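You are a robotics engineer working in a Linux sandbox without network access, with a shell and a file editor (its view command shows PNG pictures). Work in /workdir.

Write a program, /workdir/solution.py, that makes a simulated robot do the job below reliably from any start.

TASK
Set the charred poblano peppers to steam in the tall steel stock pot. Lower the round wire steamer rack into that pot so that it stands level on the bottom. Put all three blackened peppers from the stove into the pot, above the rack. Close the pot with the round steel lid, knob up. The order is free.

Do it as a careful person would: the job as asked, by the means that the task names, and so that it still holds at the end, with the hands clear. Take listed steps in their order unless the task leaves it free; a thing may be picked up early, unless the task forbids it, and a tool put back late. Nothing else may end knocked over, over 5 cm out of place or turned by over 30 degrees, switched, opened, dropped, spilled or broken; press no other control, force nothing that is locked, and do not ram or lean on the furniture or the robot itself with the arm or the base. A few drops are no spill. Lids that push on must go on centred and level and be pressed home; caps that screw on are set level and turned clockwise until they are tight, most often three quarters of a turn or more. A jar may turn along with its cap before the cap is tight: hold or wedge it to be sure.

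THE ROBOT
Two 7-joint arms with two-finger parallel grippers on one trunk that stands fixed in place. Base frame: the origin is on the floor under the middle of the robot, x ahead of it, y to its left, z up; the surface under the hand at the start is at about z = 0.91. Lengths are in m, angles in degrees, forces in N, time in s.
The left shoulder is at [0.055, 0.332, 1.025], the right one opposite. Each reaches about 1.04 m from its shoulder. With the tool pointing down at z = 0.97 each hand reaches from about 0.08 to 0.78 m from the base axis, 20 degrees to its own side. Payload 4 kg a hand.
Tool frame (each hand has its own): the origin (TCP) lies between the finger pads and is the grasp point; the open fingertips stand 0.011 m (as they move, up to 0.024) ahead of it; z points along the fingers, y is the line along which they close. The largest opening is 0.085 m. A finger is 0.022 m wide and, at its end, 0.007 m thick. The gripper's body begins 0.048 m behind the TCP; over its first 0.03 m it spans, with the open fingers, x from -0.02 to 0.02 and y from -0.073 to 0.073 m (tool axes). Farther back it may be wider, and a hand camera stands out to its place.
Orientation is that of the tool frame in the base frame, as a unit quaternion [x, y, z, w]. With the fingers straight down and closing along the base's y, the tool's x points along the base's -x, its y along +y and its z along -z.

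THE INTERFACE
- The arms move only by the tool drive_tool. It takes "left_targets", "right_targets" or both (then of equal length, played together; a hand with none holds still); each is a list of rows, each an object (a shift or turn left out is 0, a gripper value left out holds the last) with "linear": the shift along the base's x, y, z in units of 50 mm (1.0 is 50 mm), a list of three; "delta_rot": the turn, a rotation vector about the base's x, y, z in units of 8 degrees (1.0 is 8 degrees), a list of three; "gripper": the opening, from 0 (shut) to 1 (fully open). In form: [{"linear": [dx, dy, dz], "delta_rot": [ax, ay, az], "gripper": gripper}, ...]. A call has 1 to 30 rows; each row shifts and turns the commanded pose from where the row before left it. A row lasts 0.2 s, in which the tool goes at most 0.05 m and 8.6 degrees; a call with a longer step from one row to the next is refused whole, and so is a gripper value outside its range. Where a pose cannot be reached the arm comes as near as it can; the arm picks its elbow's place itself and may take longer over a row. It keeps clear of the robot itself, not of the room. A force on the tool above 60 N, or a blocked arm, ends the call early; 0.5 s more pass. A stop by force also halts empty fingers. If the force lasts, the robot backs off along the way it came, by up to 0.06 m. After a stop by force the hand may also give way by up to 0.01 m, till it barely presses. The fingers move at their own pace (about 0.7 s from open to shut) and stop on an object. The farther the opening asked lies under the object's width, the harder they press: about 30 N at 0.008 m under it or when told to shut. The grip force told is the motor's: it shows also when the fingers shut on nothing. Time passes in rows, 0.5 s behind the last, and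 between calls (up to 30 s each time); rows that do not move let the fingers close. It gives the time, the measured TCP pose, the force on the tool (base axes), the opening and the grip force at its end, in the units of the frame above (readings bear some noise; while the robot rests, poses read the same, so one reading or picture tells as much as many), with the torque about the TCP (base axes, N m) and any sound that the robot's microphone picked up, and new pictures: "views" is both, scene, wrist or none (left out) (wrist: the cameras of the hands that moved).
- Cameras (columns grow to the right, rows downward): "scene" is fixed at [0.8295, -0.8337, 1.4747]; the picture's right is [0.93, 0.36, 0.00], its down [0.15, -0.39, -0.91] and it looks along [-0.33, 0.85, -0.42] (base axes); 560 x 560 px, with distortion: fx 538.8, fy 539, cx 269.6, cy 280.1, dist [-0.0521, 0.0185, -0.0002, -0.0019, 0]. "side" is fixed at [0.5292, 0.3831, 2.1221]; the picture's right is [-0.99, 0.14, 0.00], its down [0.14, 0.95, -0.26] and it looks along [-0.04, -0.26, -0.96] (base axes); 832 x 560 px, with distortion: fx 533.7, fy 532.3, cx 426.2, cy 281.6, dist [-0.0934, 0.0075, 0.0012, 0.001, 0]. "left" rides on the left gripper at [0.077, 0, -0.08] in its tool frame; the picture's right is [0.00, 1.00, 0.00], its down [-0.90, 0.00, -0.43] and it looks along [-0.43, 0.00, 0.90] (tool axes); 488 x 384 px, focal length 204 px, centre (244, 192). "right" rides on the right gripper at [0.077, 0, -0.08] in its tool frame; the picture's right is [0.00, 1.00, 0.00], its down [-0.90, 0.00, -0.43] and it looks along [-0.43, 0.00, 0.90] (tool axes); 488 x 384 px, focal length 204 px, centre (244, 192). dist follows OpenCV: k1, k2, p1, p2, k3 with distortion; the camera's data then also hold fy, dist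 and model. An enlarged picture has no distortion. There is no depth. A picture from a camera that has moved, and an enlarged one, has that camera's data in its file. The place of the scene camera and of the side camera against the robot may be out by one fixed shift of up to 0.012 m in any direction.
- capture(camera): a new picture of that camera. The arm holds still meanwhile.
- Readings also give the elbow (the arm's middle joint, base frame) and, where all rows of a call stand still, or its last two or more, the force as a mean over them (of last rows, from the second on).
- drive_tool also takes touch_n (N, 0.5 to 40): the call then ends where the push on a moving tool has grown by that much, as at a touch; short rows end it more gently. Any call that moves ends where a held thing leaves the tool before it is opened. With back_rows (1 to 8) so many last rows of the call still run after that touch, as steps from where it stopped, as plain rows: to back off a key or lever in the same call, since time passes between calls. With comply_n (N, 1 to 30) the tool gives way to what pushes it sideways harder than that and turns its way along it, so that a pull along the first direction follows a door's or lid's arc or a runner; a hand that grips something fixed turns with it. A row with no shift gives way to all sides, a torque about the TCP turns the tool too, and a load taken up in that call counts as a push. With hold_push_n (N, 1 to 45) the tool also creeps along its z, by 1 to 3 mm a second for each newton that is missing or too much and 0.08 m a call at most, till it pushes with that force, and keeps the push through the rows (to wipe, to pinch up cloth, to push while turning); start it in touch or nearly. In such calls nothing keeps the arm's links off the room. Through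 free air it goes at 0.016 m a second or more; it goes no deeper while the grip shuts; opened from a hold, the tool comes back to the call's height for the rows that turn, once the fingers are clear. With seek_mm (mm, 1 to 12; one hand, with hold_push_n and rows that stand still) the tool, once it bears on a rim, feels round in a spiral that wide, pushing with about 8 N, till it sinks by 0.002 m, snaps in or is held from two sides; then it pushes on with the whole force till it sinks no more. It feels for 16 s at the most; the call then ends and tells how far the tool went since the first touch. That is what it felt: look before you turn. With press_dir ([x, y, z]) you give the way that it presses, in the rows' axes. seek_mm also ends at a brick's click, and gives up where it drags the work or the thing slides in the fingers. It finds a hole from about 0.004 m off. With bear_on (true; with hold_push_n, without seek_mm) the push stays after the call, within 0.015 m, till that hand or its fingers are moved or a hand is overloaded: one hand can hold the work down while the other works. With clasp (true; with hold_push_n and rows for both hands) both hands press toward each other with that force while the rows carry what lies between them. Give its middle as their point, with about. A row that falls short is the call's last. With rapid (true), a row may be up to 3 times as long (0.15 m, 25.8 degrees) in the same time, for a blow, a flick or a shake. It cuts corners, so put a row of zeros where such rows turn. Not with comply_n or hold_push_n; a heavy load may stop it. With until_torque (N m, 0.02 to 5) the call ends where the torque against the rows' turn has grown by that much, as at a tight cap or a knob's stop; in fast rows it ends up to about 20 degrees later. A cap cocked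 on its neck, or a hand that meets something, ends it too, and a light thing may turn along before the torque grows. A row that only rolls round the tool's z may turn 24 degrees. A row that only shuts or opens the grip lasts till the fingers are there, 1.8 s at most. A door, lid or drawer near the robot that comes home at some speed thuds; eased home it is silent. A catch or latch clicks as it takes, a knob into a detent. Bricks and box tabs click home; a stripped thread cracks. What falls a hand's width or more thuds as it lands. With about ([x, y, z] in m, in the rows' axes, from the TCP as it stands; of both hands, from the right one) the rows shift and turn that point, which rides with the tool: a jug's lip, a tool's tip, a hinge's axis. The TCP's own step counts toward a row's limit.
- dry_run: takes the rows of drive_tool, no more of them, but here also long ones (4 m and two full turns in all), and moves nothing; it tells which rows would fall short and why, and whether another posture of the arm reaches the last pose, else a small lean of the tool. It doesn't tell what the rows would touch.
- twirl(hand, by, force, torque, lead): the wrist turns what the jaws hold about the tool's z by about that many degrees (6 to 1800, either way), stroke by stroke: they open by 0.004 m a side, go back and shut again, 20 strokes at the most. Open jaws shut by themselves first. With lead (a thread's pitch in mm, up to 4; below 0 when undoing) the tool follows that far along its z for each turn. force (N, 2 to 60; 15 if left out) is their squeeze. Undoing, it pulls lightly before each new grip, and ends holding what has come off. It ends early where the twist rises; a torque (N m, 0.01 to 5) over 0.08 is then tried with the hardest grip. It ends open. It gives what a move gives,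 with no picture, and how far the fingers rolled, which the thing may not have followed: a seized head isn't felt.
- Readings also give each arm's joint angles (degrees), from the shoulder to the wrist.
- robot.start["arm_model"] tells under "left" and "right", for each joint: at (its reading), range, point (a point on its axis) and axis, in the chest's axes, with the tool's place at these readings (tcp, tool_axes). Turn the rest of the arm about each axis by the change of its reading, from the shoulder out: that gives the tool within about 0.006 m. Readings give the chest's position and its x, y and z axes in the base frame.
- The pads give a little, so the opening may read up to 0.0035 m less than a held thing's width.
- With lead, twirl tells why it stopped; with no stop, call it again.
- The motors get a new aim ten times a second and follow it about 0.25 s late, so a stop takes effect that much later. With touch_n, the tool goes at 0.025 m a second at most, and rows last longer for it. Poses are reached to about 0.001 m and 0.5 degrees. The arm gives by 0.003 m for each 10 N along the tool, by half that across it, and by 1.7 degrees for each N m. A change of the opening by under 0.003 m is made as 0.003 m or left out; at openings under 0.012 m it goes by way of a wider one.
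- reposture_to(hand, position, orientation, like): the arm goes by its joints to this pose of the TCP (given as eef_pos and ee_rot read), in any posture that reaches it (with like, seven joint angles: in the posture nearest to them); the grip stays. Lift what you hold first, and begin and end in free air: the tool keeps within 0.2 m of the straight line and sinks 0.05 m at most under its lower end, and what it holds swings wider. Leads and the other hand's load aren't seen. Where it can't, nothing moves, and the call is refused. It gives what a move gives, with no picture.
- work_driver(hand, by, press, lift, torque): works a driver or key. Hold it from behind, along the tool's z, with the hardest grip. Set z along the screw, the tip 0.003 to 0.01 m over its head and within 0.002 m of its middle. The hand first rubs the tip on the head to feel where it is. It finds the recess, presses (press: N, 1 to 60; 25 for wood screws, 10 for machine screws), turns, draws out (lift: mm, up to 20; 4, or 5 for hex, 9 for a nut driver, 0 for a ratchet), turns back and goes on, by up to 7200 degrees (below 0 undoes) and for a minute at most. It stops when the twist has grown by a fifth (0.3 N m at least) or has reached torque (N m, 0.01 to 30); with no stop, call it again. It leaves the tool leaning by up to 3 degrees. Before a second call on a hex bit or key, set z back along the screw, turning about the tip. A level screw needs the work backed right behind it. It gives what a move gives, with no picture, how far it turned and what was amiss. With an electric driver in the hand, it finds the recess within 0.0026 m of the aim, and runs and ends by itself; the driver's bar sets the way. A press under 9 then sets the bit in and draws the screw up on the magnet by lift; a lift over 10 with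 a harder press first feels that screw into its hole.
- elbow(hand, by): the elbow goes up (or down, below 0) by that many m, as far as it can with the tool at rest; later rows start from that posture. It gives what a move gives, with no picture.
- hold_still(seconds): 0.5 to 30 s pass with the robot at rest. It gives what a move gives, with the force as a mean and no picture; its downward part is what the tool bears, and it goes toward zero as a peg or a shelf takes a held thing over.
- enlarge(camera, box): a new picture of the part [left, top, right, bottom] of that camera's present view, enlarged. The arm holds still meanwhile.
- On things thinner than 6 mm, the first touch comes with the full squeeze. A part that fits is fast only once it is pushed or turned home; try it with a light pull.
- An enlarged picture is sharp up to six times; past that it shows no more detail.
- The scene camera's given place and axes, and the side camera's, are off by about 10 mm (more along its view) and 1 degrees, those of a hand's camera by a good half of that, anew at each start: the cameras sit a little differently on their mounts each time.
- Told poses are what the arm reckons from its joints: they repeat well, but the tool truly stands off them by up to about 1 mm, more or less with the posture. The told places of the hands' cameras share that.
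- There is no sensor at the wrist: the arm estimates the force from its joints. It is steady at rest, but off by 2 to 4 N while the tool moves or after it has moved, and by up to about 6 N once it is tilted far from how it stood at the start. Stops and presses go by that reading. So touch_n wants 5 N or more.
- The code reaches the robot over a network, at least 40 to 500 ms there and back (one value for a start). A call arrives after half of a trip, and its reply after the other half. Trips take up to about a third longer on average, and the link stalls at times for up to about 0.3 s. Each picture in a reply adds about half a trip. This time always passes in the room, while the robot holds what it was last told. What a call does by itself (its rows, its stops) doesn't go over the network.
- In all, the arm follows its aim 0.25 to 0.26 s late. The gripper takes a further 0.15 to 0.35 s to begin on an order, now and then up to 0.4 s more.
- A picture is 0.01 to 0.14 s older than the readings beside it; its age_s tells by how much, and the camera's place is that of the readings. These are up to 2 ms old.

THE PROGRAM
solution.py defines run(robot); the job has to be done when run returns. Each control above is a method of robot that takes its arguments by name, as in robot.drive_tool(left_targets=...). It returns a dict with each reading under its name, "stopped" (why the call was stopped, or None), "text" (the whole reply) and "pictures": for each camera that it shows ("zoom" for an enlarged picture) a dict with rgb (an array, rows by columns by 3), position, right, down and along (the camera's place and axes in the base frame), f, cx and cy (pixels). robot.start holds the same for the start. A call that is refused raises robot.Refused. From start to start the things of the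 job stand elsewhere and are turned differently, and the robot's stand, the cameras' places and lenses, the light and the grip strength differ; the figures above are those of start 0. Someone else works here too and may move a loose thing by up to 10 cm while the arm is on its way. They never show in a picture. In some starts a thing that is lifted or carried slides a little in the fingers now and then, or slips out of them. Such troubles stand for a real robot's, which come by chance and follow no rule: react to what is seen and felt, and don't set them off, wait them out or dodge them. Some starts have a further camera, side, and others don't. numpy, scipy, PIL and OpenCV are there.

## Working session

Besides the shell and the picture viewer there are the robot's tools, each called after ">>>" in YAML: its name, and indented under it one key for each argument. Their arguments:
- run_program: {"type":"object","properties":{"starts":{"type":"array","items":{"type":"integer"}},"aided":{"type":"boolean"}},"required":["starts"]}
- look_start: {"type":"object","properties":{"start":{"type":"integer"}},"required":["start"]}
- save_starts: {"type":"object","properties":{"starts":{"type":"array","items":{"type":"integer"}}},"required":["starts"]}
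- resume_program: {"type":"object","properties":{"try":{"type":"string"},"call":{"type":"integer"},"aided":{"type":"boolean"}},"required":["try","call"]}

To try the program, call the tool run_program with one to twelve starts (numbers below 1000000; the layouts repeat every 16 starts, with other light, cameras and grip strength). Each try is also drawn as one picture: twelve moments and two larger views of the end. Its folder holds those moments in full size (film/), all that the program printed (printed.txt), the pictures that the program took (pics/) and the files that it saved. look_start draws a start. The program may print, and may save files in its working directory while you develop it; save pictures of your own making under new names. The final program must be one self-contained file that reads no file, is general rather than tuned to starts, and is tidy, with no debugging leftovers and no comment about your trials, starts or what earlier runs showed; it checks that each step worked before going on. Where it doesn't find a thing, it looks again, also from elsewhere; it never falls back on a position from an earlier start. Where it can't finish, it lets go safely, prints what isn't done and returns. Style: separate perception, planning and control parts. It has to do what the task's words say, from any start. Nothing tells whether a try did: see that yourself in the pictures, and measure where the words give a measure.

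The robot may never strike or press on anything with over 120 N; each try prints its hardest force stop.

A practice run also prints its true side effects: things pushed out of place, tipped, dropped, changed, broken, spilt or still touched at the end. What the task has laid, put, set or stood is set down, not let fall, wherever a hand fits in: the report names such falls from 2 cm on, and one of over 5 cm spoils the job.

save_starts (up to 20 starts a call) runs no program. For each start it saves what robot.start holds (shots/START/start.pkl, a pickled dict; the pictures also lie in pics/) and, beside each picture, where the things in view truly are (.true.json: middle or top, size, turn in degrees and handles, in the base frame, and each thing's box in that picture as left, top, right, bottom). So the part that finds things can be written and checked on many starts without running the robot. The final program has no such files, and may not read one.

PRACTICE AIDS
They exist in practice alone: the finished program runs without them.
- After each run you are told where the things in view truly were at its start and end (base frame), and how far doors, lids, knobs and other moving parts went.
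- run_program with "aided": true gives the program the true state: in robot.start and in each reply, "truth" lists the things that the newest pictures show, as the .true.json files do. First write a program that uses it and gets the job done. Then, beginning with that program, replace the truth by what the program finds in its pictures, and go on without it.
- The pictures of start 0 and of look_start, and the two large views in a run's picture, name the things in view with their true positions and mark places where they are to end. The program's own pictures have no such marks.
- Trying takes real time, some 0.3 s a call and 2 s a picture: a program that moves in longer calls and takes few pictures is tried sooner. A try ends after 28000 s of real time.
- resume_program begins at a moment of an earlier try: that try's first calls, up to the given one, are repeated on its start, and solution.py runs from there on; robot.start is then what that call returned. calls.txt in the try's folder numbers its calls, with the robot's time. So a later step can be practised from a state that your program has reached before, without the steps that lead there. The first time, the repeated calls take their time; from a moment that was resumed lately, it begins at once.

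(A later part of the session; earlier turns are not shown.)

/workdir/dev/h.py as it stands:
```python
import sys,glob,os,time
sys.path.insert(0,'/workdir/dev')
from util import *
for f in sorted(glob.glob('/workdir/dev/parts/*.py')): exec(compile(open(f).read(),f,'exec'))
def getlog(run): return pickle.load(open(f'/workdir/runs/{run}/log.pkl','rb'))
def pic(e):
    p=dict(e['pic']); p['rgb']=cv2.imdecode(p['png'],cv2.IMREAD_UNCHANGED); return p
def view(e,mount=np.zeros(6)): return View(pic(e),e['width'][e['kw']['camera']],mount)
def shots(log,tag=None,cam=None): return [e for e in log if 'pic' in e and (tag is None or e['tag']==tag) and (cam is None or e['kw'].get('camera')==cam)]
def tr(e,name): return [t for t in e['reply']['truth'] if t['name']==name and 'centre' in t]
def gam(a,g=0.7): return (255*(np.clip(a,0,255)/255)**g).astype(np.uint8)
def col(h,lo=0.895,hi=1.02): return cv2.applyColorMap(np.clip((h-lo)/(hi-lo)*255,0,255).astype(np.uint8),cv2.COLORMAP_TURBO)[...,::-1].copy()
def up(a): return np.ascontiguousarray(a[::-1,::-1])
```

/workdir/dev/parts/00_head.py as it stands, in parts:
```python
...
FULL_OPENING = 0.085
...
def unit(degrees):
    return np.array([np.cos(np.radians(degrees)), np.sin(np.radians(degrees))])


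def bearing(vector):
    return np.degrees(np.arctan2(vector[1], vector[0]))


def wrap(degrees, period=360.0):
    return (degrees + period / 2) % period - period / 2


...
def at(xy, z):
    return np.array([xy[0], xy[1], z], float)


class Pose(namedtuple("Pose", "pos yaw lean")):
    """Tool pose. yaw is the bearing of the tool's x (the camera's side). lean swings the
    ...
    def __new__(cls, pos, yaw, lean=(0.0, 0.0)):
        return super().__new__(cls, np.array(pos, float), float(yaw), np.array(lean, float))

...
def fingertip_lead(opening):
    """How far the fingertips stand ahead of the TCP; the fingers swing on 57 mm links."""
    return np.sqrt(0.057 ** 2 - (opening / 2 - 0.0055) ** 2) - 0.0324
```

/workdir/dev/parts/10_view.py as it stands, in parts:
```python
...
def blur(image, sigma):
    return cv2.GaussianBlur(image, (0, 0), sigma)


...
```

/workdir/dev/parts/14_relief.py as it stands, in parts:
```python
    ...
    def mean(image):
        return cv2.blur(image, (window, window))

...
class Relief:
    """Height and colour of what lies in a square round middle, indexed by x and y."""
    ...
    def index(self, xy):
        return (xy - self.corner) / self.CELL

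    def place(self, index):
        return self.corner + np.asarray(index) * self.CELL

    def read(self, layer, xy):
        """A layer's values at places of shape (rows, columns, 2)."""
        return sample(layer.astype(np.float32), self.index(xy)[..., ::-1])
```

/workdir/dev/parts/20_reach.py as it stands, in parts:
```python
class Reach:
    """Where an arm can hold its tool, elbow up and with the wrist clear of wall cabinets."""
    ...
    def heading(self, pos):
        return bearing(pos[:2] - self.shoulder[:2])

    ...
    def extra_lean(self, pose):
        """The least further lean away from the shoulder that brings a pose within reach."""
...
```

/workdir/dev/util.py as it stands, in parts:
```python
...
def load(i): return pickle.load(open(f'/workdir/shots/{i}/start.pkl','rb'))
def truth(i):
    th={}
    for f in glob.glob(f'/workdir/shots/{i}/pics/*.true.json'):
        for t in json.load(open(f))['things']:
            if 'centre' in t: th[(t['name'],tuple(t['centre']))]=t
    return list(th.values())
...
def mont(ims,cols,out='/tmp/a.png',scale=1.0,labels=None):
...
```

View /tmp/a.png

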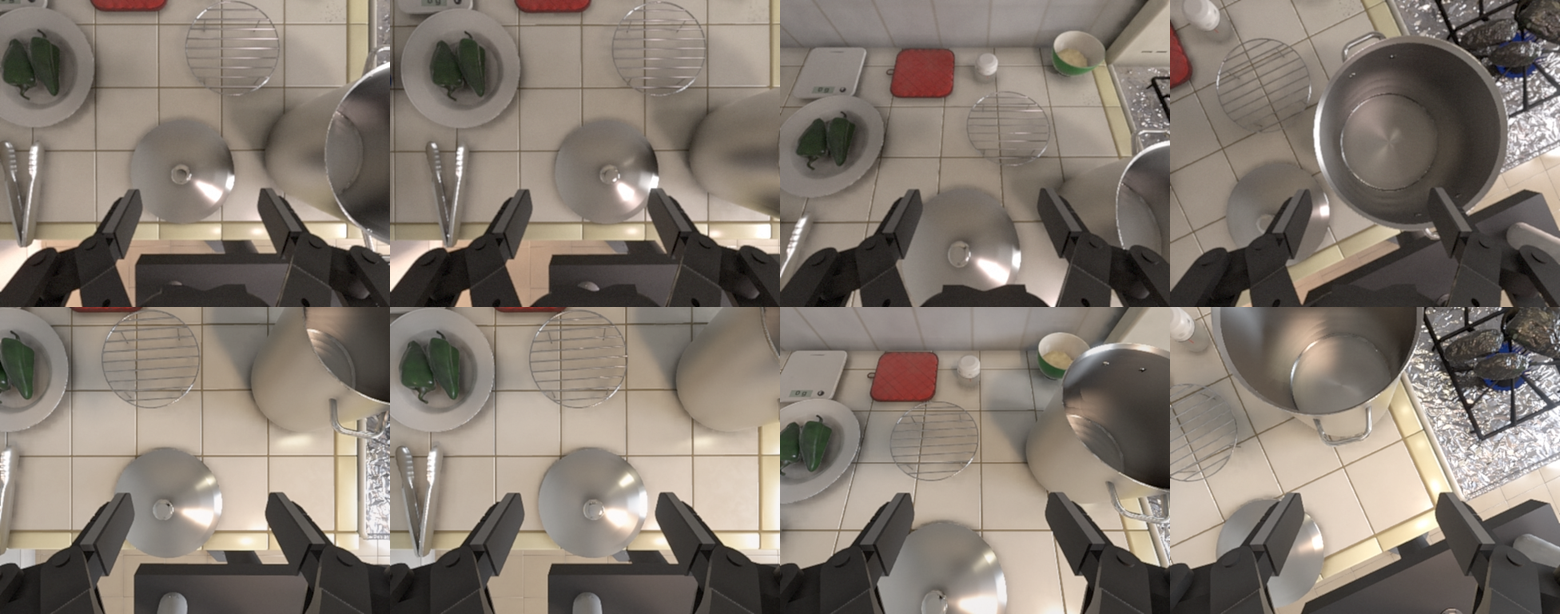

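```bash
cd /workdir/dev; cat > t7.py <<'E'
from h import *
st=load(0); print({k:np.round(v,3).tolist() for k,v in st['arm_model']['left'].items() if k in('range','at')})
for s in range(16):
    st=load(s);T=truth(s);g=lambda n:[t for t in T if t['name']==n][0]
    L=Reach(st,'left');Rr=Reach(st,'right')
    pot,rack,lid=g('tamale pot'),g('steamer rack'),g('tamale pot lid')
    p=np.array(pot['centre']);r=np.array(rack['centre']);l=np.array(lid['centre'])
    P=np.array([t['centre'] for t in T if t['name'].startswith('charred')])
    n=lambda A,q,z:A.extra_lean(Pose(at(q,z),0))
    print(s,'pot',p[:2],pot['yaw'],'leanL',n(L,p,.96),n(L,p,1.19),'R',n(Rr,p,.98),n(Rr,p,1.19),'| rack',r[:2],'rel',round(wrap(rack['yaw']-L.heading(r),180)),'lean',n(L,r,.953),'d',round(np.linalg.norm((r-p)[:2]),3),'| lid',l[:2],'d',round(np.linalg.norm((l-p)[:2]),3),'| pep d',np.linalg.norm((P-p)[:,:2],axis=1).min().round(3),max(n(Rr,q,.975) for q in P))
print(L.upper,L.fore,L.hand)
E
python t7.py
```

```text
{'at': [-69.34, 27.01, -103.22, 89.77, 26.43, 96.08, 147.54], 'range': [[-175.0, 175.0], [-126.0, 126.0], [-175.0, 175.0], [2.0, 145.0], [-175.0, 175.0], [-117.0, 117.0], [-175.0, 175.0]]}
0 pot [0.5  0.07] 0.0 leanL 0.0 0.25 R 0.0 7.75 | rack [0.73 0.27] rel -85 lean 0.0 d 0.305 | lid [0.449 0.434] d 0.368 | pep d 0.307 0.0
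1 pot [0.498 0.065] 76.0 leanL 0.0 0.25 R 0.0 7.25 | rack [0.809 0.208] rel -83 lean 14.25 d 0.342 | lid [0.451 0.419] d 0.357 | pep d 0.369 0.0
2 pot [0.5  0.02] 0.0 leanL 0.0 2.75 R 0.0 4.25 | rack [0.73 0.22] rel -81 lean 0.0 d 0.305 | lid [0.44  0.323] d 0.309 | pep d 0.307 0.0
3 pot [ 0.55 -0.03] 0.0 leanL 0.0 9.5 R 0.0 6.25 | rack [0.78 0.17] rel -78 lean 8.5 d 0.305 | lid [0.507 0.282] d 0.315 | pep d 0.307 0.0
4 pot [0.55 0.02] 0.0 leanL 0.0 6.0 R 0.0 10.0 | rack [0.716 0.31 ] rel 74 lean 0.0 d 0.334 | lid [0.436 0.372] d 0.37 | pep d 0.307 0.0
5 pot [0.514 0.054] -14.0 leanL 0.0 2.0 R 0.0 7.75 | rack [0.83 0.27] rel -86 lean 16.5 d 0.383 | lid [0.547 0.422] d 0.369 | pep d 0.331 0.0
6 pot [ 0.586 -0.034] -153.0 leanL 0.0 14.75 R 0.0 9.0 | rack [0.747 0.311] rel -10 lean 0.0 d 0.381 | lid [0.439 0.296] d 0.361 | pep d 0.291 0.0
7 pot [0.5  0.02] 0.0 leanL 0.0 1.75 R 0.0 4.25 | rack [0.73 0.22] rel -81 lean 0.0 d 0.305 | lid [0.438 0.35 ] d 0.336 | pep d 0.307 0.0
8 pot [ 0.551 -0.03 ] -179.0 leanL 0.0 11.0 R 0.0 6.25 | rack [0.831 0.185] rel 9 lean 18.75 d 0.353 | lid [0.543 0.345] d 0.375 | pep d 0.285 0.0
9 pot [ 0.55 -0.03] 0.0 leanL 0.0 9.5 R 0.0 6.25 | rack [0.78 0.17] rel -78 lean 8.75 d 0.305 | lid [0.472 0.3  ] d 0.339 | pep d 0.307 0.0
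10 pot [ 0.55 -0.03] 0.0 leanL 0.0 11.0 R 0.0 6.25 | rack [0.767 0.232] rel -86 lean 6.25 d 0.34 | lid [0.462 0.343] d 0.383 | pep d 0.307 0.0
11 pot [0.494 0.052] 87.0 leanL 0.0 0.5 R 0.0 6.0 | rack [0.83 0.27] rel -86 lean 16.5 d 0.401 | lid [0.499 0.411] d 0.359 | pep d 0.338 0.0
12 pot [0.728 0.011] -13.0 leanL 11.5 31.5 R 12.75 31.5 | rack [0.759 0.347] rel -88 lean 3.75 d 0.337 | lid [0.45  0.317] d 0.413 | pep d 0.284 0.0
13 pot [0.5  0.02] 0.0 leanL 0.0 1.75 R 0.0 5.0 | rack [0.712 0.274] rel -1 lean 0.0 d 0.331 | lid [0.403 0.324] d 0.319 | pep d 0.307 0.0
14 pot [0.528 0.029] 176.0 leanL 0.0 4.5 R 0.0 8.0 | rack [0.828 0.136] rel -64 lean 20.0 d 0.319 | lid [0.506 0.427] d 0.399 | pep d 0.302 0.0
15 pot [ 0.5  -0.03] 0.0 leanL 0.0 5.5 R 0.0 2.0 | rack [0.73 0.17] rel -77 lean 1.75 d 0.305 | lid [0.412 0.285] d 0.327 | pep d 0.307 0.0
0.420829419123711 0.3144046596346816 0.3095004684972221
```

```bash
cd /workdir/dev; cat > parts/16_peppers.py <<'E'


class Pepper(namedtuple("Pepper", "centre top axis mask relief")):
    """A mound in a relief. axis is the bearing of its long way."""

    @property
    def points(self):
        return np.column_stack([self.relief.place(np.argwhere(self.mask)), self.relief.height[self.mask]])


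def disc(diameter):
    cells = int(diameter / Relief.CELL) // 2 * 2 + 1
    return cv2.getStructuringElement(cv2.MORPH_ELLIPSE, (cells, cells))


def split_mounds(body, floor):
    """Labels of the mounds above floor that a saddle of some depth parts from each other."""
    step = np.ones((3, 3), np.uint8)
    flooded = body - 0.007
    for _ in range(len(body)):
        flooded = np.minimum(cv2.dilate(flooded, step), body)
    labels, count = ndimage.label((body - flooded > 0.0069) & (body > floor))
    labels = labels.astype(np.uint16)
    for level in np.arange(body.max(), floor, -0.0002):
        labels = np.where((labels == 0) & (body > level), cv2.dilate(labels, step), labels)
    return labels, count


def find_peppers(relief, floor):
    """The dark mounds of a pepper's size, highest first. Bars and stems are too thin to count."""
    body = blur(cv2.morphologyEx(relief.height, cv2.MORPH_OPEN, disc(0.018)), 1.5)
    labels, count = split_mounds(body, floor)
    peppers = []
    for label in range(1, count + 1):
        top = body[labels == label].max()
        mask = ((labels == label) & (body > top - 0.032) & (relief.height > top - 0.027)).astype(np.uint8)
        mask = cv2.morphologyEx(mask, cv2.MORPH_OPEN, disc(0.018)) > 0
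        if not 0.0012 < mask.sum() * Relief.CELL ** 2 < 0.016:
            continue
        if np.median(relief.rgb[mask].mean(axis=1)) > 0.85 * relief.brightness:
            continue
        places, bulk = relief.place(np.argwhere(mask)), body[mask] - (top - 0.033)
        axis = np.linalg.eigh(np.cov(places.T, aweights=bulk))[1][:, 1]
        peppers.append(Pepper(np.average(places, axis=0, weights=bulk), top, bearing(axis), mask, relief))
    return sorted(peppers, key=lambda pepper: -pepper.top)
E
cat > parts/22_grasp.py <<'E'


Grasp = namedtuple("Grasp", "cost pose opening width")


def pinch(pepper, axis, offset):
    """The best pinch across a pepper, offset along the given axis from its middle."""
    relief = pepper.relief
    along, across = np.arange(-0.011, 0.0111, 0.001), np.arange(-0.08, 0.0801, 0.001)
    middle = pepper.centre + offset * unit(axis)
    places = middle + along[:, None, None] * unit(axis) + across[:, None] * unit(axis + 90)
    height, own = relief.read(relief.height, places), relief.read(pepper.mask, places) > 0.5
    if not own.any(axis=1).all():
        return None
    right = across[own.argmax(axis=1)] + OUTLINE_BLEED
    left = across[::-1][own[:, ::-1].argmax(axis=1)] - OUTLINE_BLEED
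    width, centre = left.max() - right.min(), (left.max() + right.min()) / 2
    slopes = [np.polyfit(along, side, 1)[0] for side in (left, right)]
    top = np.percentile(height[own], 90)
    around = np.where(own, 0, relief.read(cv2.erode(relief.height, disc(2 * OUTLINE_BLEED + 0.001)), places))
    best = None
    for play in np.arange(0.003, 0.0101, 0.001):
        opening = width + 2 * play
        if opening > FULL_OPENING:
            break
        out = np.abs(across - centre) - opening / 2
        beside = around - np.interp(out, [0.007, 0.013, 0.014, 0.018], [0, 0.006, 0.02, 0.06])
        beside = beside[:, out > -play]
        for depth in (0.031, 0.028, 0.025, 0.022, 0.019):
            fouled = np.sum(np.clip(beside - (top - depth), 0, 0.015)) / len(along) * 0.001
            cost = (fouled / 1e-5 + ((0.031 - depth) / 0.006) ** 2 + ((0.01 - play) / 0.007) ** 2
                    + (offset / 0.025) ** 2 + (centre / 0.015) ** 2
                    + (np.sum(slopes) / 0.4) ** 2 + (np.diff(slopes)[0] / 0.6) ** 2)
            if best is None or cost < best.cost:
                pos = at(middle + centre * unit(axis + 90), top - depth + fingertip_lead(width))
                best = Grasp(cost, Pose(pos, axis), opening, width)
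    return best


def pinches(pepper):
    found = (pinch(pepper, pepper.axis + turn, offset)
             for turn in range(-20, 21, 5) for offset in np.arange(-0.045, 0.0451, 0.003))
    return sorted(filter(None, found), key=lambda grasp: grasp.cost)
E
echo 'OUTLINE_BLEED = 0.0015' >> parts/00_head.py
cat >> h.py <<'E'
def drawgrasps(r,peps,gs,k=3):
    im=cv2.resize(up(gam(r.rgb,0.5)),None,fx=k,fy=k);n=len(r.height)
    hm=cv2.resize(up(col(r.height)),None,fx=k,fy=k,interpolation=cv2.INTER_NEAREST)
    px=lambda xy:((n-0.5-r.index(xy))[...,::-1]*k).astype(np.int32)
    for I in (im,hm):
        for p in peps:
            cs,_=cv2.findContours(cv2.resize(up(p.mask.astype(np.uint8)),None,fx=k,fy=k,interpolation=cv2.INTER_NEAREST),cv2.RETR_EXTERNAL,cv2.CHAIN_APPROX_NONE)
            cv2.drawContours(I,cs,-1,(255,255,255),1);cv2.circle(I,tuple(px(p.centre).tolist()),3,(255,255,255),-1)
        for g in gs:
            for s in(-1,1):
                q=np.array([g.pose.pos[:2]+a*unit(g.pose.yaw)+s*b*unit(g.pose.yaw+90) for a,b in((-.011,g.opening/2),(.011,g.opening/2),(.011,g.opening/2+.013),(-.011,g.opening/2+.013))])
                cv2.polylines(I,[px(q)],True,(255,0,255),1)
    return im,hm
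E
cat > t8.py <<'E'
from h import *
Rs=pickle.load(open('reliefs.pkl','rb'));ims=[]
for s,(d,T) in Rs.items():
    r=Relief.__new__(Relief);r.__dict__=d
    t=time.time();P=find_peppers(r,0.94);gs=[pinches(p)[0] for p in P];print(s,time.time()-t)
    for p,g in zip(P,gs): print('  ',p.centre,round(p.top,3),round(p.axis),'area',p.mask.sum()*r.CELL**2*1e4,'dark',round(np.median(r.rgb[p.mask].mean(axis=1))/r.brightness,2),'cost',round(g.cost,2),g.pose.pos,round(g.pose.yaw),round(g.opening,4),round(g.width,4))
    ims.append(drawgrasps(r,P,gs)[0])
mont(ims,3,scale=0.92)
E
python t8.py
```

```text
0 0.7253780364990234
   [ 0.589  -0.3293] 0.99 -143 area 102.50999999999999 dark 0.61 cost 2.3 [ 0.5625 -0.349   0.9737] -143 0.083 0.067
   [ 0.5538 -0.2442] 0.983 68 area 40.365 dark 0.45 cost 2.06 [ 0.5488 -0.2585  0.9753] 78 0.055 0.049
   [ 0.6122 -0.22  ] 0.98 70 area 45.765 dark 0.37 cost 2.1 [ 0.6182 -0.2062  0.9729] 65 0.062 0.05
3 0.7122845649719238
   [ 0.6398 -0.4295] 0.99 -143 area 103.275 dark 0.5 cost 2.42 [ 0.6125 -0.448   0.9732] -148 0.083 0.069
   [ 0.6039 -0.3445] 0.983 67 area 39.9375 dark 0.36 cost 1.23 [ 0.5986 -0.3586  0.9753] 77 0.059 0.049
   [ 0.663  -0.3208] 0.98 69 area 45.1575 dark 0.32 cost 1.63 [ 0.6695 -0.3039  0.9677] 64 0.068 0.05
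8 0.7192456722259521
   [ 0.6878 -0.3781] 0.988 -143 area 106.58250000000001 dark 0.58 cost 2.51 [ 0.6588 -0.3995  0.9715] -143 0.084 0.066
   [ 0.6522 -0.2922] 0.982 67 area 39.2625 dark 0.41 cost 1.35 [ 0.6464 -0.3063  0.9763] 77 0.058 0.046
   [ 0.7109 -0.2691] 0.98 68 area 43.8525 dark 0.35 cost 1.96 [ 0.7179 -0.2559  0.9701] 58 0.073 0.053
11 0.7137956619262695
   [ 0.689  -0.3288] 0.99 -143 area 102.15 dark 0.59 cost 2.56 [ 0.6611 -0.3463  0.9701] -148 0.083 0.071
   [ 0.6533 -0.2428] 0.983 67 area 39.7575 dark 0.41 cost 1.63 [ 0.6475 -0.2568  0.9748] 77 0.056 0.05
   [ 0.7121 -0.2195] 0.98 70 area 45.81 dark 0.34 cost 1.63 [ 0.7188 -0.206   0.9711] 60 0.073 0.053
12 0.7115998268127441
   [ 0.6387 -0.3776] 0.99 -142 area 104.64750000000001 dark 0.55 cost 2.3 [ 0.6116 -0.3964  0.9732] -147 0.083 0.069
   [ 0.6027 -0.2919] 0.985 67 area 39.6225 dark 0.44 cost 1.07 [ 0.6013 -0.2945  0.979 ] 62 0.055 0.045
   [ 0.6611 -0.269 ] 0.982 69 area 44.662499999999994 dark 0.39 cost 1.24 [ 0.6676 -0.2554  0.9728] 59 0.072 0.052
13 0.7006745338439941
   [ 0.5879 -0.3808] 0.99 -143 area 102.375 dark 0.55 cost 2.8 [ 0.5622 -0.4015  0.9712] -143 0.083 0.067
   [ 0.5525 -0.2962] 0.982 67 area 37.935 dark 0.38 cost 1.43 [ 0.5523 -0.2993  0.979 ] 67 0.055 0.045
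   [ 0.6109 -0.2728] 0.98 68 area 42.3675 dark 0.3 cost 1.61 [ 0.6174 -0.2593  0.9694] 58 0.07 0.052
```

View /tmp/a.png

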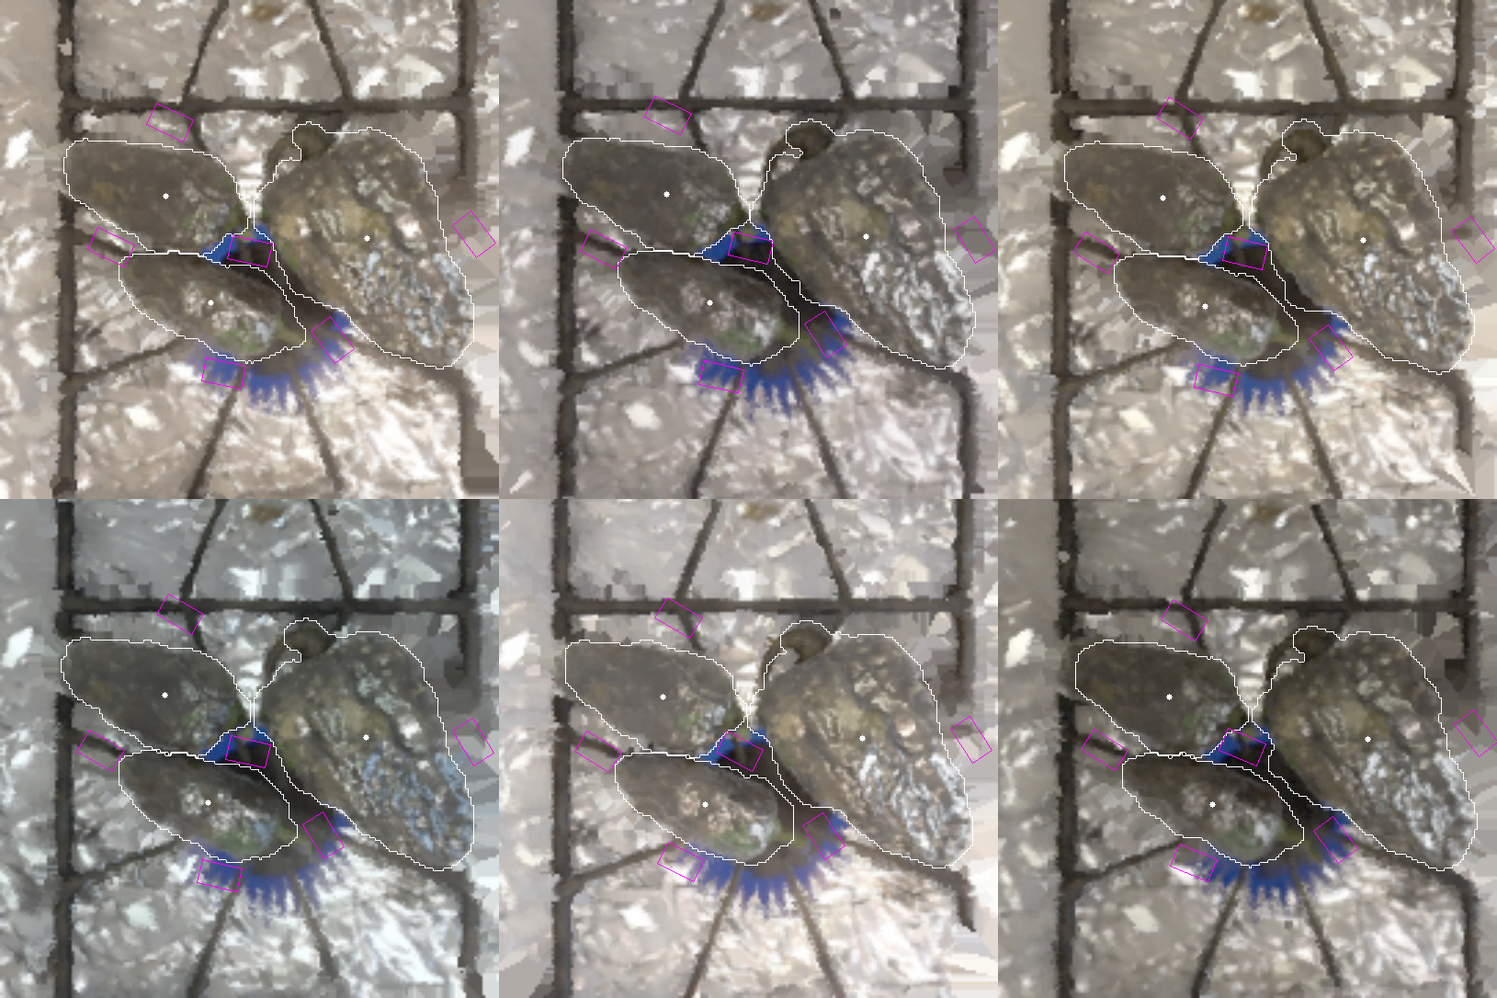

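```bash
cd /workdir/dev; cat > t9.py <<'E'
from h import *
import matplotlib; matplotlib.use('Agg'); import matplotlib.pyplot as plt
Rs=pickle.load(open('reliefs.pkl','rb'))
fig,ax=plt.subplots(2,4,figsize=(18,8))
for s,(d,T) in Rs.items():
    r=Relief.__new__(Relief);r.__dict__=d
    for k,(i,yaw,off) in enumerate(((0,66,-0.01),(0,66,0.005),(1,70,0),(2,37,-0.025))):
        c=np.array(T[i]['centre'][:2])+off*unit(yaw);a=np.arange(-0.06,0.06,0.001)
        pl=(c+a[:,None]*unit(yaw+90))[None]
        ax[0,k].plot(a,r.read(r.height,pl)[0]);ax[1,k].plot(a,r.read(r.rgb.mean(2),pl)[0]/r.brightness);ax[1,k].set_ylim(0,1);ax[0,k].grid(True);ax[1,k].grid(True)
plt.tight_layout();plt.savefig('/tmp/a.png',dpi=80)
E
python t9.py
```

```text
Traceback (most recent call last):
  File "/workdir/dev/t9.py", line 2, in <module>
    import matplotlib; matplotlib.use('Agg'); import matplotlib.pyplot as plt
    ^^^^^^^^^^^^^^^^^
ModuleNotFoundError: No module named 'matplotlib'
```

View /tmp/a.png

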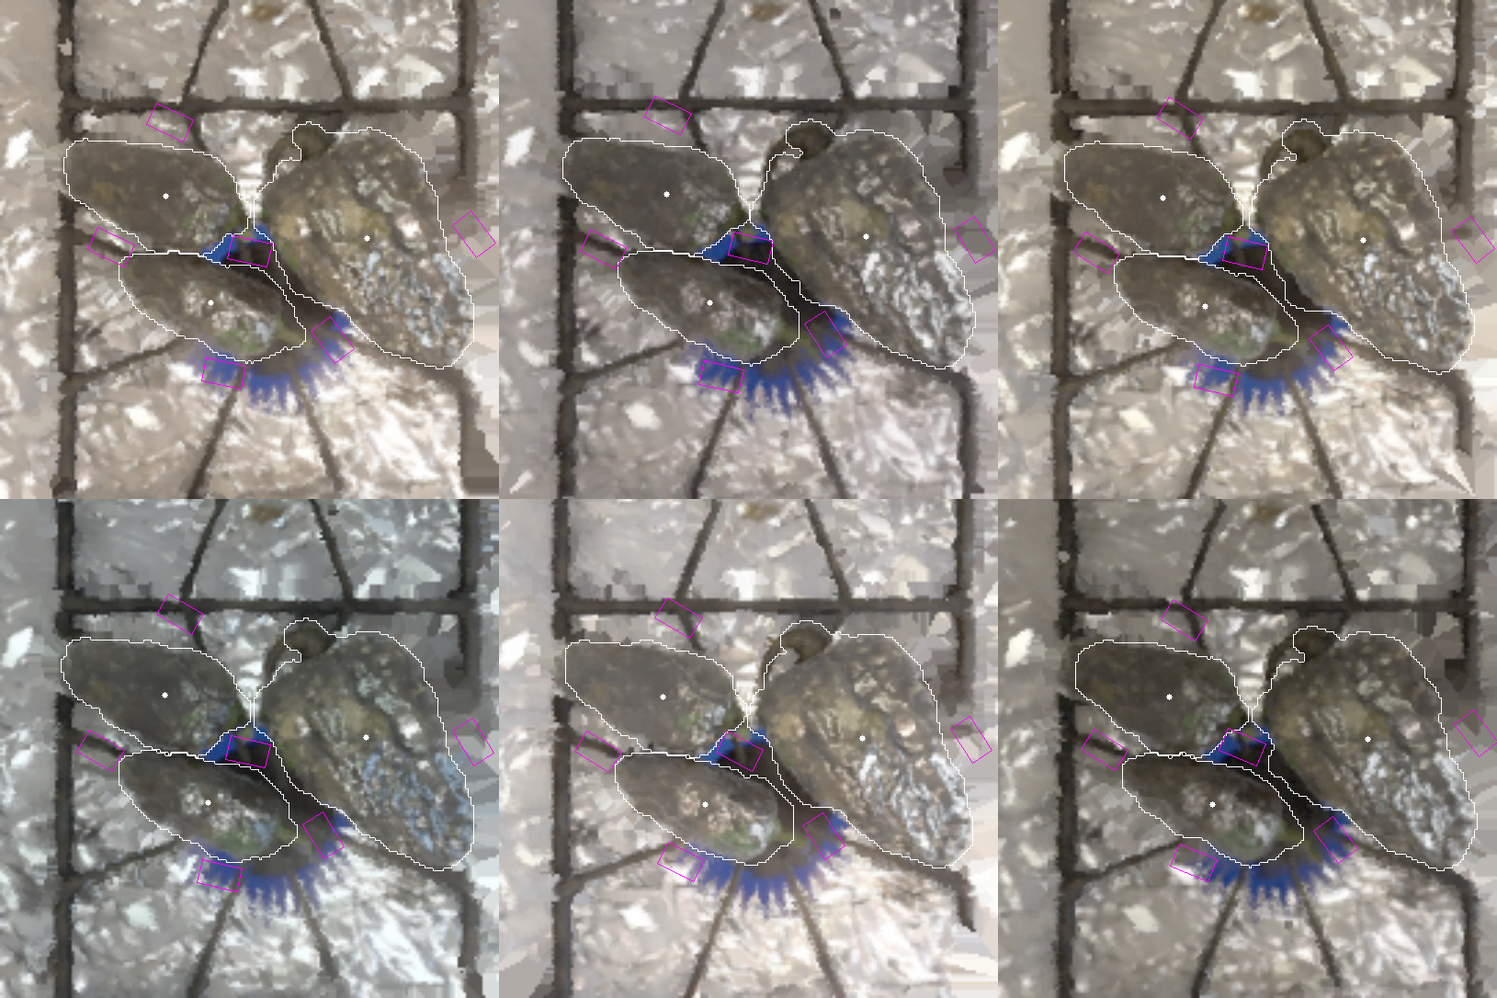

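```bash
cd /workdir/dev; cat > t9.py <<'E'
from h import *
Rs=pickle.load(open('reliefs.pkl','rb'))
for k,(i,yaw,off,h) in enumerate(((0,66,-0.01,0.036),(1,70,0,0.04),(2,37,-0.025,0.052))):
  a=np.arange(-h,h,0.002);print('s  ',' '.join('%3d'%round(x*1000) for x in a))
  for s,(d,T) in list(Rs.items())[::2]+list(Rs.items())[-1:]:
    r=Relief.__new__(Relief);r.__dict__=d
    c=np.array(T[i]['centre'][:2])+off*unit(yaw)
    pl=(c+a[:,None]*unit(yaw+90))[None]
    print('h  ',' '.join('%3d'%round(x*1000-900) for x in r.read(r.height,pl)[0]));print('b  ',' '.join('%3d'%round(x*100) for x in r.read(r.rgb.mean(2),pl)[0]/r.brightness))
E
python t9.py
```

```text
s   -36 -34 -32 -30 -28 -26 -24 -22 -20 -18 -16 -14 -12 -10  -8  -6  -4  -2   0   2   4   6   8  10  12  14  16  18  20  22  24  26  28  30  32  34
h    39  44  45  45  62  62  62  62  69  74  78  82  84  85  85  85  85  84  85  84  82  82  82  82  80  78  70  68  65  65  35  -5  28  26  25  23
b     8   7   4   6   7   7   8  20  16  20  23  19  19  24  90  75  65 104 168 123 123 143 145  75  69  57  50  62  66  65  62  69  69  77  84  79
h    31  39  43  45  45  52  60  60  62  68  71  78  80  80  80  80  80  82  82  82  82  81  80  80  80  80  78  65  65  62  62  62  -5   5  28  28
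b     9   8   7   6   5   5   5   6  33  22  21  17  15  18  20  47  65  51 123  85  95  82  99  97  59  61  58  59  64  82  82  86  73  72  78  66
h    30  30  36  42  56  58  58  59  62  69  74  78  82  83  85  84  85  84  83  84  82  82  82  82  82  80  79  65  65  62  61  60  -2  30  30  30
b     9   9   9   9   8   6   6  14  31  20  21  20  18  21  29  65  70  63  67 106  77  77  86  76  59  62  55  55  58  63  55  62  52  59  71  61
h    31  49  62  58  58  62  62  62  69  73  75  79  82  83  82  83  83  84  85  85  85  84  82  80  77  74  72  68  66  61  60  35  32  31  30  32
b     5   5   4   4   4   2   3  19  21  24  20  16  13  28  44  50  50  87 123 130 118 115 103  74  67  57  56  65  59  64  68  55  58  65  91 132
s   -40 -38 -36 -34 -32 -30 -28 -26 -24 -22 -20 -18 -16 -14 -12 -10  -8  -6  -4  -2   0   2   4   6   8  10  12  14  16  18  20  22  24  26  28  30  32  34  36  38
h    39  33  20   7  -5  -5  30  70  70  72  75  78  80  80  80  80  81  82  82  82  80  80  79  78  78  77  77  77  77  73  70  70  70  65  58  40  45  62  63  68
b    87 100  97  80  75  79  84  78  55  34  36  39  35  34  29  29  27  27  27  28  30  33  36  39  41  32  31  32  31  31  29  38  47  61  56  66  84  27  22  35
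h    44  43  42  16  -5  -5   0  62  70  71  73  75  75  76  78  78  78  78  78  79  79  78  77  77  75  75  75  73  72  72  67  65  62  62  62  18  35  61  61  66
b    62  97  89  71  82  87  90  78  71  35  29  30  43  31  29  28  27  27  26  26  25  27  30  37  47  33  32  30  29  28  29  28  28  41  56  50  53  20  25  22
h    44  43  42  42  -4  -5   0  62  70  72  74  77  78  78  80  81  81  82  82  82  81  80  80  80  78  78  78  77  77  74  71  70  70  68  66  37  62  64  67  69
b    47  69  82  93  81  97  93  73  60  44  31  41  43  34  32  31  31  31  31  31  32  33  38  43  51  42  39  40  39  39  40  39  59  79  87  80 102  61  20  24
h    43  12  11  10  -5  -5  29  68  68  71  73  74  75  75  84  99 105 103  81  75  76  75  75  75  75  75  77  78  74  72  68  66  65  56  24  25  45  45  46  55
b    74 110 146 104  99  75  68  73  59  25  24  32  31  24  22  22  19  22  23  25  23  25  29  32  31  31  31  31  29  28  28  34  83  85  92  81 135 115  43  24
s   -52 -50 -48 -46 -44 -42 -40 -38 -36 -34 -32 -30 -28 -26 -24 -22 -20 -18 -16 -14 -12 -10  -8  -6  -4  -2   0   2   4   6   8  10  12  14  16  18  20  22  24  26  28  30  32  34  36  38  40  42  44  46  48  50
h    38  46  48  47  47   2  -5  -5  -5  -5   9  82  83  82  83  82  82  83  84  85  85  85  85  85  85  85  85  85  87  88  88  88  88  88  88  87  85  85  85  84  82  78  75  73  56  28  28  28  39  48  44  36
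b    95  81  67  71  73  74  73  74 101  82  82  88  88 133 194 162 113 116 152 150  79  67 106  85  58  84  71  81  88  77  72  68  72  74  50  57  46  46  58 150 103  42  45  74 105  62  67  76  49  44  46  49
h    32  39  45  45  45  45   0  -5  -5  -5   8  80  80  80  83  82  82  83  83  82  82  85  83  84  84  85  85  85  85  85  85  85  85  85  85  85  85  85  84  82  82  82  78  74  65  32  31  31  31  33  40  40
b    92  83  65  45  41  45  56  97 112 105 103  92  88 102 148 227 142  87 132 182 240  76  65 142 121  58 111  81 105  79  59  55  65  92  76  52  86  68  49  58 173  92  43  51  59  47  50  86  78  47  35  37
h    38  41  46  48  47  42  -5  -5  -5  -5   9  82  83  82  83  82  82  83  83  85  85  85  85  85  85  85  85  85  85  85  86  86  87  87  86  87  85  85  85  84  82  80  77  75  75  47  29  30  32  36  37  36
b    96  93  63  43  52  63  62 125 127 106 106 106  94  93 152 204 175  80  97  89  93  56  62 117  75  63  84  89  85  62  65  62  67  83  78  64  67  49  37  60 106  48  37  49  55  60  49  61  54  40  36  35
h    -5  -5  -5  -5  -5  -5  -5  -5  -4   3  82  82  83  82  83  82  82  83  85  85  85  85  85  85  85  85  85  85  86  87  87  85  85  85  85  85  85  85  85  82  82  78  77  69  46  32  32  32  32  37  41  42
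b    62  54  54 100 108 108 108 108 109 146 134  98  98 158 192 112  90 132 170 170  90  74 194  81 117 119  57  87  92  87  80 121 135  97  83  99  45  59  57  90  55  36  39  58  55  56  88  72  47  31  26  33
```

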